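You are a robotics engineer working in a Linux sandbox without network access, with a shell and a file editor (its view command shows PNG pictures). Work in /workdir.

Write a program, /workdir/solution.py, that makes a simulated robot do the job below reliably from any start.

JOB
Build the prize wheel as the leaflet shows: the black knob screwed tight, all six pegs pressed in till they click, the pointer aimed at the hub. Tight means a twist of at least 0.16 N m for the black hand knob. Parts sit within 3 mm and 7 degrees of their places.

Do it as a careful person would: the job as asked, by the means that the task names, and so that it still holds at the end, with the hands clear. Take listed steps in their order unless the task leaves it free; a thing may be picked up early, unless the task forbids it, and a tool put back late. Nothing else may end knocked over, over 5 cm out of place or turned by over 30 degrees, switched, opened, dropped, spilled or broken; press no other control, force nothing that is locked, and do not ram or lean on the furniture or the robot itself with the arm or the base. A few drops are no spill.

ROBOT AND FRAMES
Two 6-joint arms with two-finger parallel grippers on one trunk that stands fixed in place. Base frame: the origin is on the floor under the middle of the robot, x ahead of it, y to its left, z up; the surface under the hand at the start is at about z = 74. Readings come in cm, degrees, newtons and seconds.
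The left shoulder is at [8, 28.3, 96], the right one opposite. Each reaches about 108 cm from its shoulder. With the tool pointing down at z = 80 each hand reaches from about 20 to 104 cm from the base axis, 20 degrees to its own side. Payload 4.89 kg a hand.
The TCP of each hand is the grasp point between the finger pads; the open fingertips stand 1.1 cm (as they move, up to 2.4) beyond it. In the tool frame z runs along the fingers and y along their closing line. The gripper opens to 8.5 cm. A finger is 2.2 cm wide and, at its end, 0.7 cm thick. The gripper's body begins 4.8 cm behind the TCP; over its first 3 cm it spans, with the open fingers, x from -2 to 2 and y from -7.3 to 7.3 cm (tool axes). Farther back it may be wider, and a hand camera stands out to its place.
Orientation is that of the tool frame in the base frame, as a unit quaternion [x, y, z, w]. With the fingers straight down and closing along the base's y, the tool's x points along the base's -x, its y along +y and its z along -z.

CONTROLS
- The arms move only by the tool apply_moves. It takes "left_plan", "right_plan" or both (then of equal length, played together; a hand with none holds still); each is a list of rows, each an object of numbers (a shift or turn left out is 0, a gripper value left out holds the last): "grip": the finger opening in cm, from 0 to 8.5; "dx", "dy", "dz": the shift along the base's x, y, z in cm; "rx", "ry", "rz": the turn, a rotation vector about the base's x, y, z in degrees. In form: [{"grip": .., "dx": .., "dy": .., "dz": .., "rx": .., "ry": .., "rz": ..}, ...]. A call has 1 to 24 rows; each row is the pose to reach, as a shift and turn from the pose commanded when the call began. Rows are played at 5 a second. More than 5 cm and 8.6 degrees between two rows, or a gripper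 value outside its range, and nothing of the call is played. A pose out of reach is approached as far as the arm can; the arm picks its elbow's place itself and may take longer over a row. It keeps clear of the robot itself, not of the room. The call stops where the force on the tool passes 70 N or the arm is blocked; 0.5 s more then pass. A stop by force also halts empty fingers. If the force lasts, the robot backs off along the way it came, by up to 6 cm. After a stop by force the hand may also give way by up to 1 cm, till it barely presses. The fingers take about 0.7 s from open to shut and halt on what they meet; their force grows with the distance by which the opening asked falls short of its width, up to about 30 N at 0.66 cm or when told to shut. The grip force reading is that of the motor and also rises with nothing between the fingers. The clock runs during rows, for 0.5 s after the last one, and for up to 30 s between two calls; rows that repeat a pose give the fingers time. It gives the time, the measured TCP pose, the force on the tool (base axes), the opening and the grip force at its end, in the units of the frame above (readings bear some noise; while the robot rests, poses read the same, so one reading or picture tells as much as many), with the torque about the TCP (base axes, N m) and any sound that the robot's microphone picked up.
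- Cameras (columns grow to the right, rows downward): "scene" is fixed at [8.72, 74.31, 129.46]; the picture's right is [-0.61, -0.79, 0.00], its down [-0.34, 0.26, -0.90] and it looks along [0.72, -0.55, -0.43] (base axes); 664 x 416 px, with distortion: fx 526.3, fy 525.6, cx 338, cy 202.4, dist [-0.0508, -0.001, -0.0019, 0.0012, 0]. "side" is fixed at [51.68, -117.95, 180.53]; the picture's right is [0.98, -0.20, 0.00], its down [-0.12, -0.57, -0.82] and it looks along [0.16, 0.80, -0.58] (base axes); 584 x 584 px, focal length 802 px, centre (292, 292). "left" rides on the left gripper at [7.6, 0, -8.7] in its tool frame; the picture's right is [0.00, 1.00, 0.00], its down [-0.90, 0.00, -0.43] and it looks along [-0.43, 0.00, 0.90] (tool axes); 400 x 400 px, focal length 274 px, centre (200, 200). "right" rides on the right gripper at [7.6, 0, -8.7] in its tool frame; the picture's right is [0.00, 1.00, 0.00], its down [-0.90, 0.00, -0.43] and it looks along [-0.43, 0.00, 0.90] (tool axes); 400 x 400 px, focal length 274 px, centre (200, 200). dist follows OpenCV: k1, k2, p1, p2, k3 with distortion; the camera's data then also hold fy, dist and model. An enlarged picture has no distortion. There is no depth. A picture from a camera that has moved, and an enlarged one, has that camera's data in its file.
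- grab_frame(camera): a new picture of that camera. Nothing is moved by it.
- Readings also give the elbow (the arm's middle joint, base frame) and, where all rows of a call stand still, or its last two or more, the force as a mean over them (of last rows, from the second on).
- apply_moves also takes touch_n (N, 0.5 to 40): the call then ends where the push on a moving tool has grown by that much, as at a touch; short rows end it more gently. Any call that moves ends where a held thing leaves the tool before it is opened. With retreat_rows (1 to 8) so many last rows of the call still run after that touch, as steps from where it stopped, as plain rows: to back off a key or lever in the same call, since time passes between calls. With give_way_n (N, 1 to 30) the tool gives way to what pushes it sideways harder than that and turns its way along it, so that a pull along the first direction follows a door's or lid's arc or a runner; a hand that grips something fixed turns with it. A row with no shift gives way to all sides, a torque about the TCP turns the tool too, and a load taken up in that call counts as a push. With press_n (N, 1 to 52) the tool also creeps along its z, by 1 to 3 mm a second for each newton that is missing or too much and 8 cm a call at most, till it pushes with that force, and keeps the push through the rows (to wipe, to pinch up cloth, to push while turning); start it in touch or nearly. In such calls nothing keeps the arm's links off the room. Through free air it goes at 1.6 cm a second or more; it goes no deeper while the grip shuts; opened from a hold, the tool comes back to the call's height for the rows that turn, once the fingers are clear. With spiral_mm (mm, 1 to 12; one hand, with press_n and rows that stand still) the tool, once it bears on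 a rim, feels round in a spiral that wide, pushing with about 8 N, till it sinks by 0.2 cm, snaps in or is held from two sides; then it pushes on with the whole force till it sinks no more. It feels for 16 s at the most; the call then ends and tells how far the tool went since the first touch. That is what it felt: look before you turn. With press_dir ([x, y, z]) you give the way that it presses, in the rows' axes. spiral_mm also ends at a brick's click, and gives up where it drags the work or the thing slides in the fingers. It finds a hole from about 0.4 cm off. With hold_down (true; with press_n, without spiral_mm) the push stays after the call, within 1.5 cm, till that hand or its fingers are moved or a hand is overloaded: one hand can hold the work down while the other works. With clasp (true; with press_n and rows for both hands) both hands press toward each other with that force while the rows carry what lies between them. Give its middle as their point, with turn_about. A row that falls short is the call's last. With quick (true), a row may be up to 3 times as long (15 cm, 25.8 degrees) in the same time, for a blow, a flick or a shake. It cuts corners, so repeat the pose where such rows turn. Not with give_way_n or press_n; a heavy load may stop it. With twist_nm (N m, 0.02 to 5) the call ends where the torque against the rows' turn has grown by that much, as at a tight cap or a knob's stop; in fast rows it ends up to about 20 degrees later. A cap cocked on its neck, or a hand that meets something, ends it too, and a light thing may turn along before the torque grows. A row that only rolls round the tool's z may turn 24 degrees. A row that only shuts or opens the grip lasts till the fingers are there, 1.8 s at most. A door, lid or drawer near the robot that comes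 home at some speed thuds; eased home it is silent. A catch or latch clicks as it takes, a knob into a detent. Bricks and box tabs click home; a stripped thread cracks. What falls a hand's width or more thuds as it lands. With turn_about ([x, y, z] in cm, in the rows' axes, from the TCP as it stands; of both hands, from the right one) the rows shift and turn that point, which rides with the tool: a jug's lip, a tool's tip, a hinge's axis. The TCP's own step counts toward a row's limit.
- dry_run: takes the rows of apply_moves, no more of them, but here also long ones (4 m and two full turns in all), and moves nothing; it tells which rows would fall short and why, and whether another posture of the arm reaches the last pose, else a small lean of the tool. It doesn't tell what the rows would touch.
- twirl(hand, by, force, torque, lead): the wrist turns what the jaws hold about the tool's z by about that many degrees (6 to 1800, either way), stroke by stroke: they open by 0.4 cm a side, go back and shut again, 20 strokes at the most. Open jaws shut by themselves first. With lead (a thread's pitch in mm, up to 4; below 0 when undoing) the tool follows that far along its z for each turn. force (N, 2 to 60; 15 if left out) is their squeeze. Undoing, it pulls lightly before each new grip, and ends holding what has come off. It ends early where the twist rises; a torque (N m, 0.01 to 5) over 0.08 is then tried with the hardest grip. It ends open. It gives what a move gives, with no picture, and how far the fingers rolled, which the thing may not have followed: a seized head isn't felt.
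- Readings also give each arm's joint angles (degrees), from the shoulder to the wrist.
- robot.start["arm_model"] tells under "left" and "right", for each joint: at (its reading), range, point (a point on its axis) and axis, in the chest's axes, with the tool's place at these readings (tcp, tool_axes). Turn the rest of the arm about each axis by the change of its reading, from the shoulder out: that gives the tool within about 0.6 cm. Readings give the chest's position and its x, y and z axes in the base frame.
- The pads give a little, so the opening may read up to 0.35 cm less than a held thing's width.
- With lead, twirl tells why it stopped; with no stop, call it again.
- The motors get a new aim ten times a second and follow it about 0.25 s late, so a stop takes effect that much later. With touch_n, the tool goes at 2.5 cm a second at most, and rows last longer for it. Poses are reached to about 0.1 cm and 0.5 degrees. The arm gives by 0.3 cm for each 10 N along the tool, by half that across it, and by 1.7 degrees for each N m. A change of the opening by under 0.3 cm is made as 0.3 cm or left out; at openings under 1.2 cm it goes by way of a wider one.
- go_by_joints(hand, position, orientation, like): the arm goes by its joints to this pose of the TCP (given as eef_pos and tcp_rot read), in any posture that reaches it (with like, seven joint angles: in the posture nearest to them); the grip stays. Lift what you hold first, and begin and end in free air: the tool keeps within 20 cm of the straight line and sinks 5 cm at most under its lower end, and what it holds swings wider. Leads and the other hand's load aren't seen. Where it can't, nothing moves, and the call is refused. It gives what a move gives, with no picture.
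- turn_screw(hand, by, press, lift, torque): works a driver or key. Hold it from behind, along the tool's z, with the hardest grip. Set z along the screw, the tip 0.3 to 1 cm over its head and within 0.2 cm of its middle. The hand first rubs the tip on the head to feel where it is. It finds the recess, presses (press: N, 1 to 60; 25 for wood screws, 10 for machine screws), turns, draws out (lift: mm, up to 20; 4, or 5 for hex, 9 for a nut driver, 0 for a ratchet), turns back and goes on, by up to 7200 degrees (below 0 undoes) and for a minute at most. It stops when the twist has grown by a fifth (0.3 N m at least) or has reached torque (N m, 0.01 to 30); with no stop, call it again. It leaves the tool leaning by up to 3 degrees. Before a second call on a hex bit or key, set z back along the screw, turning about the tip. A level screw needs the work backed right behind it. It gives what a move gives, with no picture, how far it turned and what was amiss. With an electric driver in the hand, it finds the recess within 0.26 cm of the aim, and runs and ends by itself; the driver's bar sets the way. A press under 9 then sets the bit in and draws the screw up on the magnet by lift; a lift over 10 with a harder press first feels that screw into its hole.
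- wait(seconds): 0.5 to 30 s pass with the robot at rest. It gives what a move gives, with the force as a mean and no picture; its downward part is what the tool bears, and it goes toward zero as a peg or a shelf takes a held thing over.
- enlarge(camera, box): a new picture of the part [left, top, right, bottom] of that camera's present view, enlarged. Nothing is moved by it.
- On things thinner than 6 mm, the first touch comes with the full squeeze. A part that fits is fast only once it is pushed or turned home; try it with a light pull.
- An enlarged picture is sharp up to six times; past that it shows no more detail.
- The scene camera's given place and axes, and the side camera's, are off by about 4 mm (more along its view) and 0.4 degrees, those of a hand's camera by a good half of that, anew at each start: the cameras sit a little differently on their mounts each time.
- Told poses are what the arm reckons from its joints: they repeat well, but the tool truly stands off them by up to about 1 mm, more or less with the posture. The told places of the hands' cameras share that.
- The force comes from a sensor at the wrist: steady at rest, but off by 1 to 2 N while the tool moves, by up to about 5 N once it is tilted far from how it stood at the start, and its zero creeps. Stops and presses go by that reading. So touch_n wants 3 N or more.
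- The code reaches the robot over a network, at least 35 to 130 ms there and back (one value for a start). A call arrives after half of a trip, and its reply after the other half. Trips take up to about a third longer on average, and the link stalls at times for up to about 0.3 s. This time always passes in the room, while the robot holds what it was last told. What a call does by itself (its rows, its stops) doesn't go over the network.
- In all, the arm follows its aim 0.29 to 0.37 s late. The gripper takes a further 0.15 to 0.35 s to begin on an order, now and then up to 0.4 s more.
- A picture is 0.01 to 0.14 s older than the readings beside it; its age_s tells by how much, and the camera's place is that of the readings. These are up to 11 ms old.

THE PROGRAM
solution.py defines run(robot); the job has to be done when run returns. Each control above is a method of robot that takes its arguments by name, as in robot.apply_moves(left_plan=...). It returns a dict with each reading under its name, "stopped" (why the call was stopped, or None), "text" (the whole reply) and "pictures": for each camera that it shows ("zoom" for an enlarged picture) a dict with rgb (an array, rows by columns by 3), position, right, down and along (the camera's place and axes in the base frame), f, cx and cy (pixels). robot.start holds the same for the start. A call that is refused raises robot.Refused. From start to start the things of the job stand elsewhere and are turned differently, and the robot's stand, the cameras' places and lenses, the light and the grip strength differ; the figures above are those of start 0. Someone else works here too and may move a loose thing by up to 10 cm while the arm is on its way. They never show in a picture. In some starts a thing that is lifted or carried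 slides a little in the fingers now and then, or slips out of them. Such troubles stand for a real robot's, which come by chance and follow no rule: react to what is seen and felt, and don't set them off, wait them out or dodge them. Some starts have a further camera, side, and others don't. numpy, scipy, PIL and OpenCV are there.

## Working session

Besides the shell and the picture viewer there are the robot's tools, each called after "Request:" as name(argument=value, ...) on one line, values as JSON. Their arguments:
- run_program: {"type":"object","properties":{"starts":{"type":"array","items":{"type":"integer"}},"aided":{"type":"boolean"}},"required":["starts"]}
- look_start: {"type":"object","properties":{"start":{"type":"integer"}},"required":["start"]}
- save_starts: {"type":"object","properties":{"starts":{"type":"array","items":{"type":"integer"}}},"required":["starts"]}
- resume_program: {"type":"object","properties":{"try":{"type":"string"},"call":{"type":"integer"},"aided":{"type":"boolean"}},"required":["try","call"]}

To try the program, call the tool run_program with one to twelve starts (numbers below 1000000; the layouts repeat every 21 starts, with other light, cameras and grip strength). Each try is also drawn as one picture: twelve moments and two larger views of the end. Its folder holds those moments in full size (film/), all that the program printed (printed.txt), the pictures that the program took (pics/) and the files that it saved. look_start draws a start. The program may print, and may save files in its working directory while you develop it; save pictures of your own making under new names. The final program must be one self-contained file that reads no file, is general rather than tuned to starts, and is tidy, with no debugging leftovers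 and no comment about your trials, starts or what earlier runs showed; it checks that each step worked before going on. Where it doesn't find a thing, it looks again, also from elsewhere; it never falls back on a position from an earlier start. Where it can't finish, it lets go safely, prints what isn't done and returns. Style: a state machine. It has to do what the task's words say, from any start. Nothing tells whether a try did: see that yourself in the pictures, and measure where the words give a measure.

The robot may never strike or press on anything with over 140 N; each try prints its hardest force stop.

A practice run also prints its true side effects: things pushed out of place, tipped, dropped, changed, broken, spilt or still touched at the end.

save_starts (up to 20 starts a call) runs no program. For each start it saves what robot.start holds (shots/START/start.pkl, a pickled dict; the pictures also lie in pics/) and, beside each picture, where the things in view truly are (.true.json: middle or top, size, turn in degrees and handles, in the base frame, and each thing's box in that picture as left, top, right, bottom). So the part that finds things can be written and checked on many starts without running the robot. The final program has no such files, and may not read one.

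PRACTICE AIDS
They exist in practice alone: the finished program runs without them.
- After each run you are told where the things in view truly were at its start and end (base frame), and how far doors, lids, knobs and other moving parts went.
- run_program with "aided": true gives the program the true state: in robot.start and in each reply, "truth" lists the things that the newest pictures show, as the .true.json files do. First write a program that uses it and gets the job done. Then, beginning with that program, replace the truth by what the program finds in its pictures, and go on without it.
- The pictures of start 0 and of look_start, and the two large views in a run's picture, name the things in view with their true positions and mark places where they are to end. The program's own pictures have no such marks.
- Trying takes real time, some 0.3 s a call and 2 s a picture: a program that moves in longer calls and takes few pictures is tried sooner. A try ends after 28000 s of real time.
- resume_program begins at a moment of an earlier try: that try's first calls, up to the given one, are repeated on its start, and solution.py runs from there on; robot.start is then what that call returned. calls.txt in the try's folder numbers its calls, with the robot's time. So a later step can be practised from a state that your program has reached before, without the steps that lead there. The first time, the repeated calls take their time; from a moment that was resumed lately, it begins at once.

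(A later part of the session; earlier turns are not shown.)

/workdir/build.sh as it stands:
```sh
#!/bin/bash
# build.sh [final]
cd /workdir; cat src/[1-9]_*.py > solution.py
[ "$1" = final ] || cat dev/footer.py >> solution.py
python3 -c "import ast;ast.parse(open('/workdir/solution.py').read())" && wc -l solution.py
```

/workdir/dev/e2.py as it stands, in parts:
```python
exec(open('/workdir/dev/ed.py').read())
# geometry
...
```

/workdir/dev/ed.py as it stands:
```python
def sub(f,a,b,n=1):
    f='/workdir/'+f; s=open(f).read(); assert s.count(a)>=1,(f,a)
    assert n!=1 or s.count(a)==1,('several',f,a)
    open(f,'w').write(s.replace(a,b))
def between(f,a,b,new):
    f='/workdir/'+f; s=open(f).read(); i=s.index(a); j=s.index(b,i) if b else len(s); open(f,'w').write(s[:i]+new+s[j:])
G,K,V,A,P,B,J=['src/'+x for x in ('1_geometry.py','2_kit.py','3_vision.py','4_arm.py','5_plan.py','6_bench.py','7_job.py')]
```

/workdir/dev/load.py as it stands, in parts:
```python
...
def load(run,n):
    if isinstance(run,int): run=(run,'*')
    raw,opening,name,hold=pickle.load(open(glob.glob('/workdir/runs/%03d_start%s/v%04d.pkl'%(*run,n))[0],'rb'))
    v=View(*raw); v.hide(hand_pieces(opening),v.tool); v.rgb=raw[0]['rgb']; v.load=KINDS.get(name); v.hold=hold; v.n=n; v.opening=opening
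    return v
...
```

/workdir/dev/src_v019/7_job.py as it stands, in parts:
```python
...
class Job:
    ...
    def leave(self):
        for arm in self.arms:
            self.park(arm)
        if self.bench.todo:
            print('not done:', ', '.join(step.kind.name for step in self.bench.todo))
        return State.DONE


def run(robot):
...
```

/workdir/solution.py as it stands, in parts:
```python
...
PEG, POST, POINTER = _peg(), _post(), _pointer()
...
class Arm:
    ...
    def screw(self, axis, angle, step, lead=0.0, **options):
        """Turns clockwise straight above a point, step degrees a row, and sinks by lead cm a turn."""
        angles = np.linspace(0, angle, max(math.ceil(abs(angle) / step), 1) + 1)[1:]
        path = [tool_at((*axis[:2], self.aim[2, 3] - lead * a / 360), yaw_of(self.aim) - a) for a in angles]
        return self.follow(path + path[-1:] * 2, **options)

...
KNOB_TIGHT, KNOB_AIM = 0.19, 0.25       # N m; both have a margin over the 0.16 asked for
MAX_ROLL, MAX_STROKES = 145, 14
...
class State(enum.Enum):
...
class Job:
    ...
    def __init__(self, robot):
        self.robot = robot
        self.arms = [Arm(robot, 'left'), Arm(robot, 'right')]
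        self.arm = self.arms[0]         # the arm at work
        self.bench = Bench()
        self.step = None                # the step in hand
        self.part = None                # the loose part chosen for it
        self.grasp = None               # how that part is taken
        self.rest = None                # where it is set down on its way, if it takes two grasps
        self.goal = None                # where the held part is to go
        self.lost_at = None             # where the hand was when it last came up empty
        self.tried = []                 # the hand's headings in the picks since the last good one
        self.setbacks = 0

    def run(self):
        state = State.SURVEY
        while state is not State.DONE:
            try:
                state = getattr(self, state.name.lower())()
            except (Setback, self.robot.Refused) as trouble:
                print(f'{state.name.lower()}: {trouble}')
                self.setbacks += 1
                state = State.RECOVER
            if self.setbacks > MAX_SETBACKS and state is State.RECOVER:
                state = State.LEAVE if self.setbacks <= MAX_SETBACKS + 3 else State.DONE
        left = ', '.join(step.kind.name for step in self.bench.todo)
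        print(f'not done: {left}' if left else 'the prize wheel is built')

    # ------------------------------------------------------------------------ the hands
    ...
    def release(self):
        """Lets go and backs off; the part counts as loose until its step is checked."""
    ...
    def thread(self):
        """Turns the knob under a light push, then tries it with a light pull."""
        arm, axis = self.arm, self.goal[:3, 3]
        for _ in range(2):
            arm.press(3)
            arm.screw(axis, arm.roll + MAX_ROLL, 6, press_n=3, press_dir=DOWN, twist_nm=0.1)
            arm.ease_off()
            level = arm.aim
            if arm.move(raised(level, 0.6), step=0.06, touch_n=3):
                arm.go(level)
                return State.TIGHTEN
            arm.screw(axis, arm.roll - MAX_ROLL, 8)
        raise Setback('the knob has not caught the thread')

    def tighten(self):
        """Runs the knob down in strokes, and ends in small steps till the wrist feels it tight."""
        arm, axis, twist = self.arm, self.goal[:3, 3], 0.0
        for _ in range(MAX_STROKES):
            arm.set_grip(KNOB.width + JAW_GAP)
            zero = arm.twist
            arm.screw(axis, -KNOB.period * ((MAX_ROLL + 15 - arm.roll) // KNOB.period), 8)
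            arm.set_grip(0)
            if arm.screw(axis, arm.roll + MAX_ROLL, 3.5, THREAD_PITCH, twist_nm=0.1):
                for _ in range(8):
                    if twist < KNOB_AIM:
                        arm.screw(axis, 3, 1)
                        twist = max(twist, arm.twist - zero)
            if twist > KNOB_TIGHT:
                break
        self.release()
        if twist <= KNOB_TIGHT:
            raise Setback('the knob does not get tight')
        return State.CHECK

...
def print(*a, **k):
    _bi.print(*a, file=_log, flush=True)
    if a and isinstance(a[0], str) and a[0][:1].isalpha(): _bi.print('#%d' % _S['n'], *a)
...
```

```bash
cd /workdir && python3 - <<'E'
import glob,json,collections
c=collections.Counter()
for f in glob.glob('runs/*/pics/000_*.json')+glob.glob('shots/*/pics/*_left.json')+glob.glob('shots/*/pics/*_right.json'):
    if 'true' in f: continue
    d=json.load(open(f)); c[(f.split('_')[-1], 'dist' in d, round(d.get('f',0)/10)*10 if 'left' in f or 'right' in f else 0)]+=1
print(sorted(c.items()))
E
cat > /tmp/e.py <<'E'
exec(open('/workdir/dev/ed.py').read())
sub(J,"""        self.setbacks = 0

    def run(self):""","""        self.twist, self.clicks = 0.0, 0    # the twist that the knob has borne, and the pegs heard to click
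        self.setbacks = 0

    def run(self):""")
sub(J,"""        left = ', '.join(step.kind.name for step in self.bench.todo)
        print(f'not done: {left}' if left else 'the prize wheel is built')
""","""        if self.bench.todo:
            print('not done:', ', '.join(step.kind.name for step in self.bench.todo))
        else:
            print(f'the prize wheel is built: the knob bore {self.twist:.2f} N m, {self.clicks} pegs were heard to click')
""")
sub(J,"""        arm, axis, twist = self.arm, self.goal[:3, 3], 0.0
        for _ in range(MAX_STROKES):""","""        arm, axis = self.arm, self.goal[:3, 3]
        self.twist = 0.0
        for _ in range(MAX_STROKES):""")
sub(J,"""                    if twist < KNOB_AIM:
                        arm.screw(axis, 3, 1)
                        twist = max(twist, arm.twist - zero)
            if twist > KNOB_TIGHT:
                break
        self.release()
        if twist <= KNOB_TIGHT:""","""                    if self.twist < KNOB_AIM:
                        arm.screw(axis, 3, 1)
                        self.twist = max(self.twist, arm.twist - zero)
            if self.twist > KNOB_TIGHT:
                break
        self.release()
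        if self.twist <= KNOB_TIGHT:""")
sub(J,"""        self.setbacks = 0
        return State.CHOOSE
""","""        self.clicks += step.kind is PEG and self.arm.snapped
        self.setbacks = 0
        return State.CHOOSE
""")
sub(J,"""        self.twist, self.clicks = 0.0, 0    # the twist that the knob has borne, and the pegs heard to click
""","""        self.twist = 0.0                # the most that the knob has borne
        self.clicks = 0                 # fitted pegs that were heard to click
""")
E
python3 /tmp/e.py && ./build.sh final && cat /tmp/u.py && python3 /tmp/u.py; python3 -m pyflakes solution.py 2>&1 | head; tail -5 solution.py; grep -nE "open\(|pickle|truth|imwrite|start [0-9]|trial" solution.py; md5sum solution.py
```

```text
[(('left.json', False, 270), 154), (('right.json', False, 270), 154), (('scene.json', True, 0), 134), (('side.json', False, 0), 134)]
1842 solution.py
import ast,collections,re
s=open('/workdir/solution.py').read(); t=ast.parse(s)
used=collections.Counter()
for n in ast.walk(t):
    if isinstance(n,ast.Name) and isinstance(n.ctx,ast.Load): used[n.id]+=1
    if isinstance(n,ast.Attribute) and isinstance(n.ctx,ast.Load): used[n.attr]+=1
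for n in ast.walk(t):
    if isinstance(n,(ast.FunctionDef,ast.ClassDef)) and not used[n.name]: print('def',n.name)
    if isinstance(n,ast.Name) and isinstance(n.ctx,ast.Store) and not used[n.id] and n.id!='_': print('name',n.id,n.lineno)
    if isinstance(n,ast.Attribute) and isinstance(n.ctx,ast.Store) and not used[n.attr]: print('attr',n.attr)
    if isinstance(n,ast.alias) and not used[n.asname or n.name]: print('import',n.name)
    if isinstance(n,ast.FunctionDef):
        loads={m.id for m in ast.walk(n) if isinstance(m,ast.Name) and isinstance(m.ctx,ast.Load)}
        for a in n.args.args:
            if a.arg not in loads and a.arg!='self': print('arg',n.name,a.arg)
        for m in ast.walk(n):
            if isinstance(m,ast.Name) and isinstance(m.ctx,ast.Store) and m.id not in loads and m.id!='_': print('local',n.name,m.id)
for i,l in enumerate(s.split('\n'),1):
    if len(l)>125: print(i,len(l),l.strip())
def __init__
def __init__
def __init__
def __init__
def survey
def calibrate
def choose
def pull
def find
def plan
def drag
def pick
def set_down
def thread
def tighten
def click
def check
def recover
def leave
python3.13: No module named pyflakes
        return State.DONE


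def run(robot):
    Job(robot).run()
a8c04adafef70b7d0f8a3354ea6bca14  solution.py
```

Request:
run_program(starts=[20,97,98,99,100,101,102,103,105,106,107,108])

```text
start 20: the program ran to its end; ended at 827 s after 393 calls; force stops 0; side effects: none; picture: runs/041_start20/film.png
truly, at the start (base frame, cm): walnut wheel base middle [84.3, 5.2, 77.6], turned -92.0 degrees; white bearing disc middle [66.3, 11.5, 74.4], turned 89.0 degrees; rainbow wheel middle [80.1, 31.4, 75.4], turned -162.0 degrees; thick brass washer middle [88.5, -21.5, 76.3], turned -90.0 degrees; square pointer post middle [88.5, -11.3, 77.3], turned -90.0 degrees; red pointer middle [88.7, -16.9, 76.6], turned 2.0 degrees; white wheel peg middle [71.2, -13.4, 76.2], turned -90.0 degrees; white wheel peg middle [75.8, -13.4, 76.2], turned -90.0 degrees; white wheel peg middle [71.2, -18.0, 76.2], turned -90.0 degrees; white wheel peg middle [75.8, -18.0, 76.2], turned -90.0 degrees; white wheel peg middle [71.2, -22.6, 76.2], turned -90.0 degrees; white wheel peg middle [75.8, -22.6, 76.2], turned -90.0 degrees; black hand knob middle [66.6, -5.5, 75.3], turned -110.0 degrees
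truly, at the end (base frame, cm): walnut wheel base middle [84.3, 5.1, 77.6], turned -92.0 degrees; white bearing disc middle [84.4, 7.0, 76.4], turned 85.0 degrees; rainbow wheel middle [84.3, 7.0, 78.2], turned -98.0 degrees; thick brass washer middle [84.4, 7.0, 79.8], turned -8.0 degrees; square pointer post middle [84.0, -4.2, 77.2], turned -1.0 degrees; red pointer middle [84.1, -3.8, 79.1], turned -91.0 degrees; white wheel peg middle [90.2, 2.5, 78.5], turned -83.0 degrees; white wheel peg middle [91.2, 9.8, 78.4], turned -82.0 degrees; white wheel peg middle [85.4, 14.3, 78.4], turned -82.0 degrees; white wheel peg middle [78.5, 11.5, 78.4], turned -82.0 degrees; white wheel peg middle [83.3, -0.3, 78.4], turned -69.0 degrees; white wheel peg middle [77.5, 4.2, 78.4], turned -54.0 degrees; black hand knob middle [84.3, 7.0, 81.5], turned -90.0 degrees; gold ball finial middle [68.5, 57.0, 75.1], turned -90.0 degrees; gold ball finial middle [68.5, 62.5, 75.1], turned -90.0 degrees; candy chalkboard middle [68.5, 71.3, 78.4], turned -90.0 degrees
the prize wheel is built: the knob bore 0.28 N m, 6 pegs were heard to click

start 97: the program ran to its end; ended at 1055 s after 503 calls; force stops 0; side effects: none; picture: runs/041_start97/film.png
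truly, at the start (base frame, cm): walnut wheel base middle [87.5, 19.0, 77.6], turned -93.0 degrees; white bearing disc middle [69.1, 22.5, 74.4], turned -53.0 degrees; rainbow wheel middle [87.8, 47.2, 75.4], turned -100.0 degrees; thick brass washer middle [93.5, -16.5, 76.3], turned -90.0 degrees; square pointer post middle [93.5, -6.3, 77.3], turned -90.0 degrees; red pointer middle [93.5, -11.7, 76.6], turned -2.0 degrees; white wheel peg middle [76.2, -8.4, 76.2], turned -90.0 degrees; white wheel peg middle [80.8, -8.4, 76.2], turned -90.0 degrees; white wheel peg middle [76.2, -13.0, 76.2], turned -90.0 degrees; white wheel peg middle [80.8, -13.0, 76.2], turned -90.0 degrees; white wheel peg middle [76.2, -17.6, 76.2], turned -90.0 degrees; white wheel peg middle [80.8, -17.6, 76.2], turned -90.0 degrees; black hand knob middle [79.8, -1.2, 75.3], turned 136.0 degrees
truly, at the end (base frame, cm): walnut wheel base middle [87.4, 19.1, 77.6], turned -98.0 degrees; white bearing disc middle [87.7, 20.9, 76.4], turned -60.0 degrees; rainbow wheel middle [87.7, 20.9, 78.2], turned -98.0 degrees; thick brass washer middle [87.7, 20.9, 79.8], turned -72.0 degrees; square pointer post middle [86.1, 9.8, 77.2], turned -8.0 degrees; red pointer middle [86.1, 10.2, 79.1], turned -97.0 degrees; white wheel peg middle [94.5, 23.7, 78.4], turned -68.0 degrees; white wheel peg middle [86.7, 13.6, 78.4], turned -68.0 degrees; white wheel peg middle [93.5, 16.4, 78.5], turned -83.0 degrees; white wheel peg middle [80.8, 18.1, 78.4], turned -68.0 degrees; white wheel peg middle [88.6, 28.2, 78.5], turned -67.0 degrees; white wheel peg middle [81.8, 25.4, 78.4], turned 96.0 degrees; black hand knob middle [87.7, 20.9, 81.5], turned 150.0 degrees; gold ball finial middle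 [73.5, 62.0, 75.1], turned -90.0 degrees; gold ball finial middle [73.5, 67.5, 75.1], turned -90.0 degrees
aim: the washer slipped out of the fingers
aim: the peg slipped out of the fingers
pick: the fingers did not get hold of the peg
pick: the fingers did not get hold of the peg
the prize wheel is built: the knob bore 0.26 N m, 6 pegs were heard to click

start 98: the program ran to its end; ended at 838 s after 383 calls; force stops 0; side effects: none; picture: runs/041_start98/film.png
truly, at the start (base frame, cm): walnut wheel base middle [85.9, 5.5, 77.6], turned 6.0 degrees; white bearing disc middle [84.3, 22.5, 74.4], turned -14.0 degrees; rainbow wheel middle [87.4, 40.6, 75.4], turned 83.0 degrees; thick brass washer middle [89.1, -22.6, 76.3], turned -36.0 degrees; square pointer post middle [88.5, -11.3, 77.3], turned -90.0 degrees; red pointer middle [88.8, -16.8, 76.6], turned 5.0 degrees; white wheel peg middle [71.2, -13.4, 76.2], turned -90.0 degrees; white wheel peg middle [75.8, -13.4, 76.2], turned -90.0 degrees; white wheel peg middle [71.2, -18.0, 76.2], turned -90.0 degrees; white wheel peg middle [75.8, -18.0, 76.2], turned -90.0 degrees; white wheel peg middle [71.2, -22.6, 76.2], turned -90.0 degrees; white wheel peg middle [75.8, -22.6, 76.2], turned -90.0 degrees; black hand knob middle [65.1, 11.1, 75.3], turned 40.0 degrees
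truly, at the end (base frame, cm): walnut wheel base middle [85.8, 5.5, 77.6], turned 6.0 degrees; white bearing disc middle [84.0, 5.2, 76.4], turned -38.0 degrees; rainbow wheel middle [84.0, 5.2, 78.2], turned 5.0 degrees; thick brass washer middle [84.0, 5.2, 79.8], turned 13.0 degrees; square pointer post middle [95.1, 6.5, 77.2], turned -84.0 degrees; red pointer middle [94.7, 6.5, 79.1], turned 6.0 degrees; white wheel peg middle [88.2, -0.8, 78.4], turned -71.0 degrees; white wheel peg middle [91.3, 5.8, 78.4], turned -87.0 degrees; white wheel peg middle [87.1, 11.9, 78.4], turned -71.0 degrees; white wheel peg middle [79.7, 11.3, 78.4], turned -70.0 degrees; white wheel peg middle [80.8, -1.4, 78.4], turned -72.0 degrees; white wheel peg middle [76.6, 4.7, 78.4], turned -73.0 degrees; black hand knob middle [84.0, 5.3, 81.5], turned 73.0 degrees; orange candy cup middle [77.5, 60.0, 75.7], turned -90.0 degrees
the prize wheel is built: the knob bore 0.30 N m, 6 pegs were heard to click

start 99: the program ran to its end; ended at 834 s after 377 calls; force stops 0; side effects: none; picture: runs/041_start99/film.png
truly, at the start (base frame, cm): walnut wheel base middle [81.4, 5.9, 77.6], turned -94.0 degrees; white bearing disc middle [65.0, 37.0, 74.4], turned -177.0 degrees; rainbow wheel middle [81.2, 31.9, 75.4], turned 98.0 degrees; thick brass washer middle [88.5, -21.5, 76.3], turned -90.0 degrees; square pointer post middle [88.5, -11.3, 77.3], turned -90.0 degrees; red pointer middle [88.7, -16.4, 76.6], turned 4.0 degrees; white wheel peg middle [71.2, -13.4, 76.2], turned -90.0 degrees; white wheel peg middle [75.8, -13.4, 76.2], turned -90.0 degrees; white wheel peg middle [71.2, -18.0, 76.2], turned -90.0 degrees; white wheel peg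 middle [75.8, -18.0, 76.2], turned -90.0 degrees; white wheel peg middle [71.2, -22.6, 76.2], turned -90.0 degrees; white wheel peg middle [75.8, -22.6, 76.2], turned -90.0 degrees; black hand knob middle [65.7, 9.2, 75.3], turned -167.0 degrees
truly, at the end (base frame, cm): walnut wheel base middle [81.4, 5.9, 77.6], turned -96.0 degrees; white bearing disc middle [81.6, 7.8, 76.4], turned 147.0 degrees; rainbow wheel middle [81.7, 7.8, 78.2], turned -97.0 degrees; thick brass washer middle [81.7, 7.8, 79.8], turned -7.0 degrees; square pointer post middle [80.5, -3.4, 77.2], turned -6.0 degrees; red pointer middle [80.5, -3.1, 79.1], turned -96.0 degrees; white wheel peg middle [88.5, 10.6, 78.4], turned -68.0 degrees; white wheel peg middle [82.6, 15.1, 78.4], turned -52.0 degrees; white wheel peg middle [87.6, 3.3, 78.4], turned -84.0 degrees; white wheel peg middle [74.8, 4.9, 78.4], turned -70.0 degrees; white wheel peg middle [80.7, 0.4, 78.4], turned -55.0 degrees; white wheel peg middle [75.8, 12.3, 78.4], turned -79.0 degrees; black hand knob middle [81.6, 7.8, 81.5], turned -149.0 degrees; gold ball finial middle [68.5, 57.0, 75.1], turned -90.0 degrees; gold ball finial middle [68.5, 62.5, 75.1], turned -90.0 degrees; candy chalkboard middle [68.5, 71.3, 78.4], turned -90.0 degrees
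the prize wheel is built: the knob bore 0.26 N m, 6 pegs were heard to click

start 100: the program ran to its end; ended at 745 s after 355 calls; force stops 0; side effects: none; picture: runs/041_start100/film.png
truly, at the start (base frame, cm): walnut wheel base middle [88.8, 17.6, 77.6], turned -94.0 degrees; white bearing disc middle [67.1, 29.2, 74.4], turned -144.0 degrees; rainbow wheel middle [88.9, 45.4, 75.4], turned 171.0 degrees; thick brass washer middle [87.9, -11.2, 76.3], turned 6.0 degrees; square pointer post middle [88.5, -1.3, 77.3], turned -90.0 degrees; red pointer middle [88.1, -6.5, 76.6], turned 0.0 degrees; white wheel peg middle [71.2, -3.4, 76.2], turned -90.0 degrees; white wheel peg middle [75.8, -3.4, 76.2], turned -90.0 degrees; white wheel peg middle [71.2, -8.0, 76.2], turned -90.0 degrees; white wheel peg middle [75.8, -8.0, 76.2], turned -90.0 degrees; white wheel peg middle [71.2, -12.6, 76.2], turned -90.0 degrees; white wheel peg middle [75.8, -12.6, 76.2], turned -90.0 degrees; black hand knob middle [73.8, 20.9, 75.3], turned 32.0 degrees
truly, at the end (base frame, cm): walnut wheel base middle [88.7, 17.6, 77.6], turned -95.0 degrees; white bearing disc middle [88.9, 19.5, 76.4], turned -148.0 degrees; rainbow wheel middle [88.9, 19.5, 78.2], turned -95.0 degrees; thick brass washer middle [88.9, 19.5, 79.8], turned 62.0 degrees; square pointer post middle [87.9, 8.3, 77.2], turned 175.0 degrees; red pointer middle [88.0, 8.7, 79.1], turned -95.0 degrees; white wheel peg middle [82.2, 16.3, 78.4], turned -51.0 degrees; white wheel peg middle [88.3, 12.1, 78.4], turned -51.0 degrees; white wheel peg middle [82.8, 23.7, 78.4], turned -66.0 degrees; white wheel peg middle [89.5, 26.9, 78.4], turned -66.0 degrees; white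 wheel peg middle [95.0, 15.3, 78.4], turned -67.0 degrees; white wheel peg middle [95.6, 22.6, 78.4], turned -67.0 degrees; black hand knob middle [88.9, 19.5, 81.5], turned 33.0 degrees; gold ball finial middle [68.5, 67.0, 75.1], turned -90.0 degrees; gold ball finial middle [68.5, 72.5, 75.1], turned -90.0 degrees
the prize wheel is built: the knob bore 0.27 N m, 6 pegs were heard to click

start 101: the program ran to its end; ended at 922 s after 437 calls; force stops 0; side effects: none; picture: runs/041_start101/film.png
truly, at the start (base frame, cm): walnut wheel base middle [90.2, 10.2, 77.6], turned -73.0 degrees; white bearing disc middle [71.2, 22.1, 74.4], turned -177.0 degrees; rainbow wheel middle [88.5, 38.4, 75.4], turned -23.0 degrees; thick brass washer middle [93.5, -21.5, 76.3], turned -90.0 degrees; square pointer post middle [93.5, -11.3, 77.3], turned -90.0 degrees; red pointer middle [93.1, -16.5, 76.6], turned 0.0 degrees; white wheel peg middle [76.2, -13.4, 76.2], turned -90.0 degrees; white wheel peg middle [80.8, -13.4, 76.2], turned -90.0 degrees; white wheel peg middle [76.2, -18.0, 76.2], turned -90.0 degrees; white wheel peg middle [80.8, -18.0, 76.2], turned -90.0 degrees; white wheel peg middle [76.2, -22.6, 76.2], turned -90.0 degrees; white wheel peg middle [80.8, -22.6, 76.2], turned -90.0 degrees; black hand knob middle [69.2, -6.0, 75.3], turned 26.0 degrees
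truly, at the end (base frame, cm): walnut wheel base middle [90.2, 10.1, 77.6], turned -74.0 degrees; white bearing disc middle [89.6, 11.9, 76.4], turned 169.0 degrees; rainbow wheel middle [89.7, 12.0, 78.2], turned -77.0 degrees; thick brass washer middle [89.7, 12.0, 79.8], turned -17.0 degrees; square pointer post middle [92.7, 1.2, 77.2], turned -164.0 degrees; red pointer middle [92.7, 1.6, 79.1], turned -74.0 degrees; white wheel peg middle [96.7, 9.8, 78.4], turned -80.0 degrees; white wheel peg middle [91.3, 4.8, 78.4], turned -95.0 degrees; white wheel peg middle [95.0, 17.0, 78.4], turned -63.0 degrees; white wheel peg middle [88.0, 19.2, 78.4], turned -63.0 degrees; white wheel peg middle [82.6, 14.1, 78.4], turned -47.0 degrees; white wheel peg middle [84.3, 6.9, 78.4], turned -63.0 degrees; black hand knob middle [89.6, 12.0, 81.5], turned 48.0 degrees; gold ball finial middle [73.5, 57.0, 75.1], turned -90.0 degrees; gold ball finial middle [73.5, 62.5, 75.1], turned -90.0 degrees; candy chalkboard middle [73.5, 71.3, 78.4], turned -90.0 degrees
pick: the wheel is not where it was
the prize wheel is built: the knob bore 0.27 N m, 6 pegs were heard to click

start 102: the program ran to its end; ended at 726 s after 354 calls; force stops 0; side effects: none; picture: runs/041_start102/film.png
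truly, at the start (base frame, cm): walnut wheel base middle [86.0, 13.9, 77.6], turned -5.0 degrees; white bearing disc middle [70.1, 30.7, 74.4], turned -58.0 degrees; rainbow wheel middle [87.8, 41.1, 75.4], turned -113.0 degrees; thick brass washer middle [88.5, -11.5, 76.3], turned -90.0 degrees; square pointer post middle [88.5, -1.3, 77.3], turned -90.0 degrees; red pointer middle [88.1, -6.5, 76.6], turned 0.0 degrees; white wheel peg middle [71.2, -3.4, 76.2], turned -90.0 degrees; white wheel peg middle [75.8, -3.4, 76.2], turned -90.0 degrees; white wheel peg middle [71.2, -8.0, 76.2], turned -90.0 degrees; white wheel peg middle [75.8, -8.0, 76.2], turned -90.0 degrees; white wheel peg middle [71.2, -12.6, 76.2], turned -90.0 degrees; white wheel peg middle [75.8, -12.6, 76.2], turned -90.0 degrees; black hand knob middle [65.6, 7.1, 75.3], turned -10.0 degrees
truly, at the end (base frame, cm): walnut wheel base middle [85.9, 13.4, 77.6], turned -14.0 degrees; white bearing disc middle [84.1, 13.9, 76.4], turned -72.0 degrees; rainbow wheel middle [84.1, 13.9, 78.2], turned -12.0 degrees; thick brass washer middle [84.1, 13.9, 79.8], turned -132.0 degrees; square pointer post middle [95.0, 11.2, 77.2], turned -104.0 degrees; red pointer middle [94.6, 11.3, 79.1], turned -14.0 degrees; white wheel peg middle [86.3, 6.8, 78.4], turned -73.0 degrees; white wheel peg middle [91.3, 12.3, 78.4], turned -73.0 degrees; white wheel peg middle [76.9, 15.5, 78.4], turned -73.0 degrees; white wheel peg middle [81.8, 20.9, 78.4], turned -57.0 degrees; white wheel peg middle [89.1, 19.3, 78.4], turned -57.0 degrees; white wheel peg middle [79.1, 8.4, 78.4], turned -89.0 degrees; black hand knob middle [84.1, 13.9, 81.5], turned 1.0 degrees; gold ball finial middle [68.5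, 67.0, 75.1], turned -90.0 degrees; gold ball finial middle [68.5, 72.5, 75.1], turned -90.0 degrees
the prize wheel is built: the knob bore 0.29 N m, 6 pegs were heard to click

start 103: the program ran to its end; ended at 879 s after 419 calls; force stops 0; side effects: none; picture: runs/041_start103/film.png
truly, at the start (base frame, cm): walnut wheel base middle [83.6, 8.2, 77.6], turned -92.0 degrees; white bearing disc middle [66.3, 15.8, 74.4], turned -151.0 degrees; rainbow wheel middle [79.4, 40.1, 75.4], turned 140.0 degrees; thick brass washer middle [83.5, -21.5, 76.3], turned -90.0 degrees; square pointer post middle [83.5, -11.3, 77.3], turned -90.0 degrees; red pointer middle [83.9, -16.4, 76.6], turned 4.0 degrees; white wheel peg middle [66.2, -13.4, 76.2], turned -90.0 degrees; white wheel peg middle [70.8, -13.4, 76.2], turned -90.0 degrees; white wheel peg middle [66.2, -18.0, 76.2], turned -90.0 degrees; white wheel peg middle [70.8, -18.0, 76.2], turned -90.0 degrees; white wheel peg middle [66.2, -22.6, 76.2], turned -90.0 degrees; white wheel peg middle [70.8, -22.6, 76.2], turned -90.0 degrees; black hand knob middle [66.1, 5.1, 75.3], turned -16.0 degrees; gold ball finial middle [63.5, 57.0, 75.1], turned -90.0 degrees
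truly, at the end (base frame, cm): walnut wheel base middle [83.5, 8.1, 77.6], turned -93.0 degrees; white bearing disc middle [83.6, 10.0, 76.4], turned -164.0 degrees; rainbow wheel middle [83.6, 10.0, 78.2], turned -93.0 degrees; thick brass washer middle [83.6, 10.0, 79.8], turned -94.0 degrees; square pointer post middle [83.1, -1.2, 77.2], turned -2.0 degrees; red pointer middle [83.1, -0.8, 79.1], turned -92.0 degrees; white wheel peg middle [77.0, 6.7, 78.4], turned -78.0 degrees; white wheel peg middle [89.8, 6.0, 78.4], turned -78.0 degrees; white wheel peg middle [90.2, 13.3, 78.4], turned -63.0 degrees; white wheel peg middle [84.1, 17.4, 78.4], turned -63.0 degrees; white wheel peg middle [77.5, 14.1, 78.4], turned -58.0 degrees; white wheel peg middle [83.2, 2.7, 78.4], turned -79.0 degrees; black hand knob middle [83.6, 10.0, 81.5], turned -25.0 degrees; gold ball finial middle [63.5, 57.0, 75.1], turned -90.0 degrees; gold ball finial middle [63.5, 62.5, 75.1], turned -90.0 degrees; candy chalkboard middle [63.5, 71.3, 78.4], turned -90.0 degrees
aim: the wheel slipped out of the fingers
aim: the peg slipped out of the fingers
the prize wheel is built: the knob bore 0.28 N m, 6 pegs were heard to click

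start 105: the program ran to its end; ended at 789 s after 369 calls; force stops 0; side effects: none; picture: runs/041_start105/film.png
truly, at the start (base frame, cm): walnut wheel base middle [86.4, 18.4, 77.6], turned -108.0 degrees; white bearing disc middle [66.5, 35.2, 74.4], turned 145.0 degrees; rainbow wheel middle [85.4, 54.4, 75.4], turned 4.0 degrees; thick brass washer middle [88.5, -11.5, 76.3], turned -90.0 degrees; square pointer post middle [88.5, -1.3, 77.3], turned -90.0 degrees; red pointer middle [88.1, -6.5, 76.6], turned 0.0 degrees; white wheel peg middle [71.2, -3.4, 76.2], turned -90.0 degrees; white wheel peg middle [75.8, -3.4, 76.2], turned -90.0 degrees; white wheel peg middle [71.2, -8.0, 76.2], turned -90.0 degrees; white wheel peg middle [75.8, -8.0, 76.2], turned -90.0 degrees; white wheel peg middle [71.2, -12.6, 76.2], turned -90.0 degrees; white wheel peg middle [75.8, -12.6, 76.2], turned -90.0 degrees; black hand knob middle [68.5, 12.1, 75.3], turned -141.0 degrees
truly, at the end (base frame, cm): walnut wheel base middle [86.4, 18.4, 77.6], turned -110.0 degrees; white bearing disc middle [87.1, 20.2, 76.4], turned 141.0 degrees; rainbow wheel middle [87.1, 20.2, 78.2], turned -109.0 degrees; thick brass washer middle [87.1, 20.2, 79.8], turned -49.0 degrees; square pointer post middle [83.3, 9.7, 77.2], turned -20.0 degrees; red pointer middle [83.4, 10.0, 79.1], turned -110.0 degrees; white wheel peg middle [82.2, 25.8, 78.4], turned -63.0 degrees; white wheel peg middle [89.5, 27.2, 78.4], turned -34.0 degrees; white wheel peg middle [79.8, 18.8, 78.4], turned -35.0 degrees; white wheel peg middle [84.7, 13.2, 78.4], turned -65.0 degrees; white wheel peg middle [94.3, 21.6, 78.4], turned -42.0 degrees; white wheel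 peg middle [91.9, 14.6, 78.4], turned -65.0 degrees; black hand knob middle [87.1, 20.2, 81.5], turned -102.0 degrees; gold ball finial middle [68.5, 67.0, 75.1], turned -90.0 degrees; gold ball finial middle [68.5, 72.5, 75.1], turned -90.0 degrees
the prize wheel is built: the knob bore 0.26 N m, 6 pegs were heard to click

start 106: the program ran to its end; ended at 794 s after 372 calls; force stops 0; side effects: none; picture: runs/041_start106/film.png
truly, at the start (base frame, cm): walnut wheel base middle [82.0, 11.5, 77.6], turned -93.0 degrees; white bearing disc middle [68.7, 34.3, 74.4], turned 69.0 degrees; rainbow wheel middle [90.7, 37.7, 75.4], turned -95.0 degrees; thick brass washer middle [88.5, -16.5, 76.3], turned -90.0 degrees; square pointer post middle [88.5, -6.3, 77.3], turned -90.0 degrees; red pointer middle [88.9, -12.0, 76.6], turned 3.0 degrees; white wheel peg middle [71.2, -8.4, 76.2], turned -90.0 degrees; white wheel peg middle [75.8, -8.4, 76.2], turned -90.0 degrees; white wheel peg middle [71.2, -13.0, 76.2], turned -90.0 degrees; white wheel peg middle [75.8, -13.0, 76.2], turned -90.0 degrees; white wheel peg middle [71.2, -17.6, 76.2], turned -90.0 degrees; white wheel peg middle [75.8, -17.6, 76.2], turned -90.0 degrees; black hand knob middle [60.9, 3.1, 75.3], turned -146.0 degrees
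truly, at the end (base frame, cm): walnut wheel base middle [82.0, 11.5, 77.6], turned -94.0 degrees; white bearing disc middle [82.1, 13.4, 76.4], turned 50.0 degrees; rainbow wheel middle [82.1, 13.4, 78.2], turned -94.0 degrees; thick brass washer middle [82.1, 13.4, 79.8], turned -139.0 degrees; square pointer post middle [81.4, 2.2, 77.2], turned -3.0 degrees; red pointer middle [81.4, 2.5, 79.1], turned -93.0 degrees; white wheel peg middle [82.7, 20.8, 78.4], turned -64.0 degrees; white wheel peg middle [81.5, 6.0, 78.4], turned -65.0 degrees; white wheel peg middle [88.2, 9.2, 78.4], turned -81.0 degrees; white wheel peg middle [88.8, 16.6, 78.4], turned -65.0 degrees; white wheel peg middle [76.0, 17.6, 78.4], turned -65.0 degrees; white wheel peg middle [75.4, 10.2, 78.4], turned -79.0 degrees; black hand knob middle [82.1, 13.4, 81.5], turned 154.0 degrees; gold ball finial middle [68.5, 62.0, 75.1], turned -90.0 degrees
the prize wheel is built: the knob bore 0.26 N m, 6 pegs were heard to click

start 107: the program ran to its end; ended at 748 s after 355 calls; force stops 0; side effects: none; picture: runs/041_start107/film.png
truly, at the start (base frame, cm): walnut wheel base middle [86.5, 15.8, 77.6], turned -176.0 degrees; white bearing disc middle [73.4, 36.7, 74.4], turned 16.0 degrees; rainbow wheel middle [88.1, 45.7, 75.4], turned 171.0 degrees; thick brass washer middle [88.5, -11.5, 76.3], turned -90.0 degrees; square pointer post middle [88.5, -1.3, 77.3], turned -90.0 degrees; red pointer middle [88.5, -5.6, 76.6], turned -4.0 degrees; white wheel peg middle [71.2, -3.4, 76.2], turned -90.0 degrees; white wheel peg middle [75.8, -3.4, 76.2], turned -90.0 degrees; white wheel peg middle [71.2, -8.0, 76.2], turned -90.0 degrees; white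 wheel peg middle [75.8, -8.0, 76.2], turned -90.0 degrees; white wheel peg middle [71.2, -12.6, 76.2], turned -90.0 degrees; white wheel peg middle [75.8, -12.6, 76.2], turned -90.0 degrees; black hand knob middle [68.3, 15.3, 75.3], turned -150.0 degrees
truly, at the end (base frame, cm): walnut wheel base middle [86.4, 15.9, 77.6], turned -177.0 degrees; rainbow wheel middle [88.3, 16.0, 78.2], turned -175.0 degrees; thick brass washer middle [88.4, 16.0, 79.8], turned -55.0 degrees; square pointer post middle [77.2, 15.3, 77.2], turned -87.0 degrees; red pointer middle [77.5, 15.4, 79.1], turned -177.0 degrees; white wheel peg middle [95.7, 16.7, 78.4], turned -70.0 degrees; white wheel peg middle [85.3, 9.2, 78.4], turned -71.0 degrees; white wheel peg middle [81.0, 15.3, 78.4], turned -71.0 degrees; white wheel peg middle [84.1, 22.0, 78.4], turned -69.0 degrees; white wheel peg middle [92.6, 9.9, 78.4], turned -56.0 degrees; white wheel peg middle [91.4, 22.7, 78.4], turned -55.0 degrees; black hand knob middle [88.3, 16.0, 81.5], turned -109.0 degrees
the prize wheel is built: the knob bore 0.28 N m, 6 pegs were heard to click

start 108: the program ran to its end; ended at 829 s after 380 calls; force stops 0; side effects: none; picture: runs/041_start108/film.png
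truly, at the start (base frame, cm): walnut wheel base middle [87.0, 4.1, 77.6], turned -92.0 degrees; white bearing disc middle [67.1, 12.7, 74.4], turned 119.0 degrees; rainbow wheel middle [77.4, 30.9, 75.4], turned 11.0 degrees; thick brass washer middle [88.5, -25.9, 76.3], turned -89.0 degrees; square pointer post middle [88.5, -16.3, 77.3], turned -90.0 degrees; red pointer middle [88.1, -21.5, 76.6], turned 0.0 degrees; white wheel peg middle [71.2, -18.4, 76.2], turned -90.0 degrees; white wheel peg middle [75.8, -18.4, 76.2], turned -90.0 degrees; white wheel peg middle [71.2, -23.0, 76.2], turned -90.0 degrees; white wheel peg middle [75.8, -23.0, 76.2], turned -90.0 degrees; white wheel peg middle [71.2, -27.6, 76.2], turned -90.0 degrees; white wheel peg middle [75.8, -27.6, 76.2], turned -90.0 degrees; black hand knob middle [68.9, 2.1, 75.3], turned 132.0 degrees; gold ball finial middle [68.5, 52.0, 75.1], turned -90.0 degrees; orange candy cup middle [77.5, 55.0, 75.7], turned -90.0 degrees; gold ball finial middle [68.5, 57.5, 75.1], turned -90.0 degrees
truly, at the end (base frame, cm): walnut wheel base middle [86.9, 4.1, 77.6], turned -92.0 degrees; white bearing disc middle [87.0, 6.0, 76.4], turned 116.0 degrees; rainbow wheel middle [87.0, 6.0, 78.2], turned -94.0 degrees; thick brass washer middle [87.0, 6.0, 79.8], turned 12.0 degrees; square pointer post middle [86.5, -5.2, 77.2], turned -2.0 degrees; red pointer middle [86.5, -4.9, 79.1], turned -92.0 degrees; white wheel peg middle [86.5, -1.4, 78.4], turned -95.0 degrees; white wheel peg middle [87.5, 13.4, 78.4], turned -80.0 degrees; white wheel peg middle [93.7, 9.3, 78.4], turned -64.0 degrees; white wheel peg middle [80.9, 10.1, 78.4], turned -66.0 degrees; white wheel peg middle [93.2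, 1.9, 78.4], turned -65.0 degrees; white wheel peg middle [80.4, 2.7, 78.4], turned -67.0 degrees; black hand knob middle [87.0, 6.0, 81.5], turned 153.0 degrees; gold ball finial middle [68.5, 52.0, 75.1], turned -90.0 degrees; gold ball finial middle [68.5, 57.5, 75.1], turned -90.0 degrees; candy chalkboard middle [68.5, 66.3, 78.4], turned -90.0 degrees
the prize wheel is built: the knob bore 0.30 N m, 6 pegs were heard to click
```

```bash
cd /workdir && cp solution.py dev/final_041.py && cp -r src dev/src_v041 && python3 - <<'E'
import cv2,numpy as np,glob
ims=[]
for s in (20,97,98,99,100,101,102,103,105,106,107,108):
    fs=sorted(glob.glob(f'runs/041_start{s}/pics/*_left.png')+glob.glob(f'runs/041_start{s}/pics/*_right.png'),key=lambda f:int(f.split('/')[-1].split('_')[0]))
    im=cv2.imread(fs[-1]); im=np.uint8(255*(im/255.)**.8); cv2.putText(im,str(s),(5,25),0,.8,(0,255,255),2); ims.append(im)
cv2.imwrite('dev/a.png',np.vstack([np.hstack(ims[i:i+4]) for i in (0,4,8)]))
E
cat > /tmp/a.py <<'E'
import glob,re
for f in sorted(glob.glob('/workdir/runs/03[3-9]_*/log.txt')):
    t=open(f).read()
    seq=[];step=None
    for blk in re.split(r'\n== ',t):
        if blk.startswith('check'):
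            w=re.findall(r'painted q.*\n\s+-> \[\S+ \S+ \S+ y(\S+)',blk); b=re.findall(r'off_cloth q.*\n\s+-> \[\S+ \S+ \S+ y(\S+)',blk)
            if b: seq.append((blk.split()[1],float(w[-1]) if w else None,float(b[-1])))
    wr=lambda a:(a+180)%360-180
    if len(seq)>10:
        print(f.split('/')[3],'base turn %5.1f'%wr(seq[-1][2]-seq[0][2]),' wheel-base (one step late):',' '.join('%s%.0f'%(s[0][:2],wr(s[1]-p[2])) for p,s in zip(seq[1:],seq[2:]) if s[1] is not None))
E
python3 /tmp/a.py
```

```text
033_start36 base turn   0.3  wheel-base (one step late): wa0 kn-0 pe-0 pe1 pe0 pe1 pe1 pe1 po-0 po-0
033_start39 base turn  -1.5  wheel-base (one step late): wa0 kn0 pe0 pe0 pe1 pe0 pe2 pe1 po2 po1
033_start40 base turn  -0.5  wheel-base (one step late): wa-0 kn0 pe0 pe0 pe-0 pe1 pe-0 pe-1 po-1 po-1
034_start42 base turn  -0.4  wheel-base (one step late): wa-0 kn0 pe0 pe-1 pe-0 pe-0 pe0 pe2 po3 po3
034_start43 base turn  -0.4  wheel-base (one step late): wa0 kn-0 pe-0 pe0 pe-0 pe-0 pe-1 pe-1 po-1 po-1
034_start44 base turn  -2.4  wheel-base (one step late): wa0 kn-0 pe-0 pe-2 pe-1 pe-2 pe-1 pe-2 po0 po0
034_start45 base turn   0.0  wheel-base (one step late): wa0 kn-0 pe-0 pe-0 pe-0 pe0 pe-1 pe-1 po-2 po-2
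034_start46 base turn  -3.2  wheel-base (one step late): wa-0 kn0 pe0 pe1 pe0 pe1 pe1 pe1 po0 po0
034_start47 base turn  -0.7  wheel-base (one step late): wa-0 kn-0 pe0 pe0 pe-0 pe1 pe0 pe-1 po-1 po-1
034_start48 base turn   1.0  wheel-base (one step late): wa-0 kn-0 pe-0 pe-0 pe1 pe1 pe1 pe-1 po-2 po-2
034_start49 base turn  -2.2  wheel-base (one step late): wa0 kn0 pe-0 pe1 pe0 pe1 pe0 pe0 po-1 po-1
034_start50 base turn  -1.5  wheel-base (one step late): wa-0 kn-0 pe0 pe0 pe0 pe0 pe-0 pe1 po0 po0
034_start51 base turn  -2.6  wheel-base (one step late): wa-0 kn-1 pe0 pe0 pe-0 pe0 pe-1 pe-1 po-2 po-2
034_start52 base turn  -2.3  wheel-base (one step late): wa0 kn-0 pe0 pe0 pe0 pe1 pe1 pe0 po-0 po-0
034_start53 base turn  -0.9  wheel-base (one step late): wa-0 kn-0 pe-0 pe-0 pe-0 pe0 pe-0 pe0 po-1 po-1
035_start54 base turn  -5.9  wheel-base (one step late): wa0 kn0 pe0 pe0 pe-1 pe0 pe-1 pe1 po2 po2
035_start55 base turn  -3.0  wheel-base (one step late): wa-1 kn-1 pe-1 pe-1 pe3 pe4 pe4 pe4 po4 po4
035_start59 base turn  -6.1  wheel-base (one step late): wa0 kn0 pe0 pe1 pe0 pe0 pe0 pe-1 po-0 po-1
036_start61 base turn  -1.6  wheel-base (one step late): wa-0 kn-0 pe-0 pe0 pe-0 pe-0 pe-1 pe-3 po-4 po-3
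036_start63 base turn  -1.2  wheel-base (one step late): wa0 kn0 pe-0 pe-0 pe-0 pe-1 pe0 pe0 po0 po0
036_start65 base turn  -1.5  wheel-base (one step late): wa0 kn-0 pe-0 pe0 pe0 pe-0 pe1 pe2 po3 po2
036_start67 base turn  -2.6  wheel-base (one step late): wa-0 kn-1 pe0 pe0 pe0 pe0 pe-1 pe-1 po-1 po-2
036_start68 base turn  -0.1  wheel-base (one step late): wa-0 kn-0 pe-0 pe1 pe-2 pe-1 pe-2 pe-3 po-3 po-3
037_start60 base turn  -2.3  wheel-base (one step late): wa-0 kn-0 pe-0 pe-1 pe-0 pe-1 pe0 pe-1 po-0 po-0
037_start69 base turn  -0.4  wheel-base (one step late): wa0 kn0 pe-0 pe-0 pe1 pe1 pe1 pe0 po0 po1
037_start70 base turn  -1.0  wheel-base (one step late): wa0 kn0 pe0 pe1 pe0 pe1 pe0 pe1 po4 po5
037_start71 base turn  -1.0  wheel-base (one step late): wa-0 kn-0 pe-0 pe-0 pe0 pe1 pe-0 pe1 po1 po1
037_start72 base turn   0.3  wheel-base (one step late): wa0 kn-0 pe0 pe1 pe4 pe4 pe3 pe3 po2 po2
037_start74 base turn  -3.3  wheel-base (one step late): wa0 kn0 pe-0 pe0 pe-1 pe-1 pe0 pe1 po1 po0
037_start75 base turn  -4.2  wheel-base (one step late): wa-0 kn-0 pe-0 pe0 pe-0 pe0 pe-1 pe-0 po-0 po-1
038_start76 base turn  -3.1  wheel-base (one step late): wa-1 kn-0 pe-1 pe0 pe-0 pe-1 pe-0 pe-2 po-2 po-2
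038_start77 base turn  -8.5  wheel-base (one step late): wa0 kn-0 pe-0 pe-0 pe0 pe-0 pe1 pe-1 po-1 po-1
038_start78 base turn  -0.8  wheel-base (one step late): wa-0 kn-0 pe0 pe0 pe-0 pe0 pe-0 pe-1 po-2 po-2
038_start79 base turn  -0.7  wheel-base (one step late): wa0 kn-0 pe-0 pe1 pe1 pe2 pe2 pe3 po1 po1
038_start80 base turn  -7.3  wheel-base (one step late): wa-0 kn-1 pe-1 pe-1 pe-1 pe-1 pe-1 pe-1 po-2 po-1
038_start81 base turn  -0.8  wheel-base (one step late): wa-0 kn-1 pe-0 pe-0 pe0 pe-0 pe-0 pe-1 po-1 po-1
038_start82 base turn  -7.8  wheel-base (one step late): wa0 kn-0 pe-0 pe0 pe1 pe2 pe1 pe-0 po-0 po-1
038_start84 base turn  -1.6  wheel-base (one step late): wa0 kn0 pe0 pe-0 pe0 pe-0 pe1 pe1 po1 po1
038_start85 base turn  -0.1  wheel-base (one step late): wa-0 kn-0 pe-0 pe0 pe-0 pe-0 pe-1 pe1 po0 po0
038_start86 base turn  -1.0  wheel-base (one step late): wa0 kn-0 pe0 pe-1 pe-1 pe-2 pe-1 pe-2 po-0 po5
038_start87 base turn  -4.1  wheel-base (one step late): wa0 kn-1 pe-0 pe-2 pe-2 pe-2 pe-2 pe-2 po-2 po-2
038_start88 base turn  -0.3  wheel-base (one step late): wa-0 kn-0 pe-0 pe0 pe-0 pe-1 pe0 pe1 po0 po0
039_start89 base turn  -0.2  wheel-base (one step late): wa-0 kn-0 pe-0 pe0 pe-0 pe0 pe-0 pe-0 po-1 po-1
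039_start92 base turn  -0.4  wheel-base (one step late): wa2 kn2 pe2 pe3 pe2 pe2 pe1 pe0 po2 po2
039_start93 base turn   0.9  wheel-base (one step late): wa-0 kn-0 pe-1 pe-0 pe0 pe0 pe-1 pe-1 po-2 po-2
039_start95 base turn  -1.7  wheel-base (one step late): wa-0 kn-0 pe-0 pe0 pe0 pe1 pe-0 pe1 po0 po0
039_start96 base turn  -2.1  wheel-base (one step late): wa-0 kn-0 pe-0 pe-0 pe-1 pe-0 pe-3 pe-4 po-7 po-7
```

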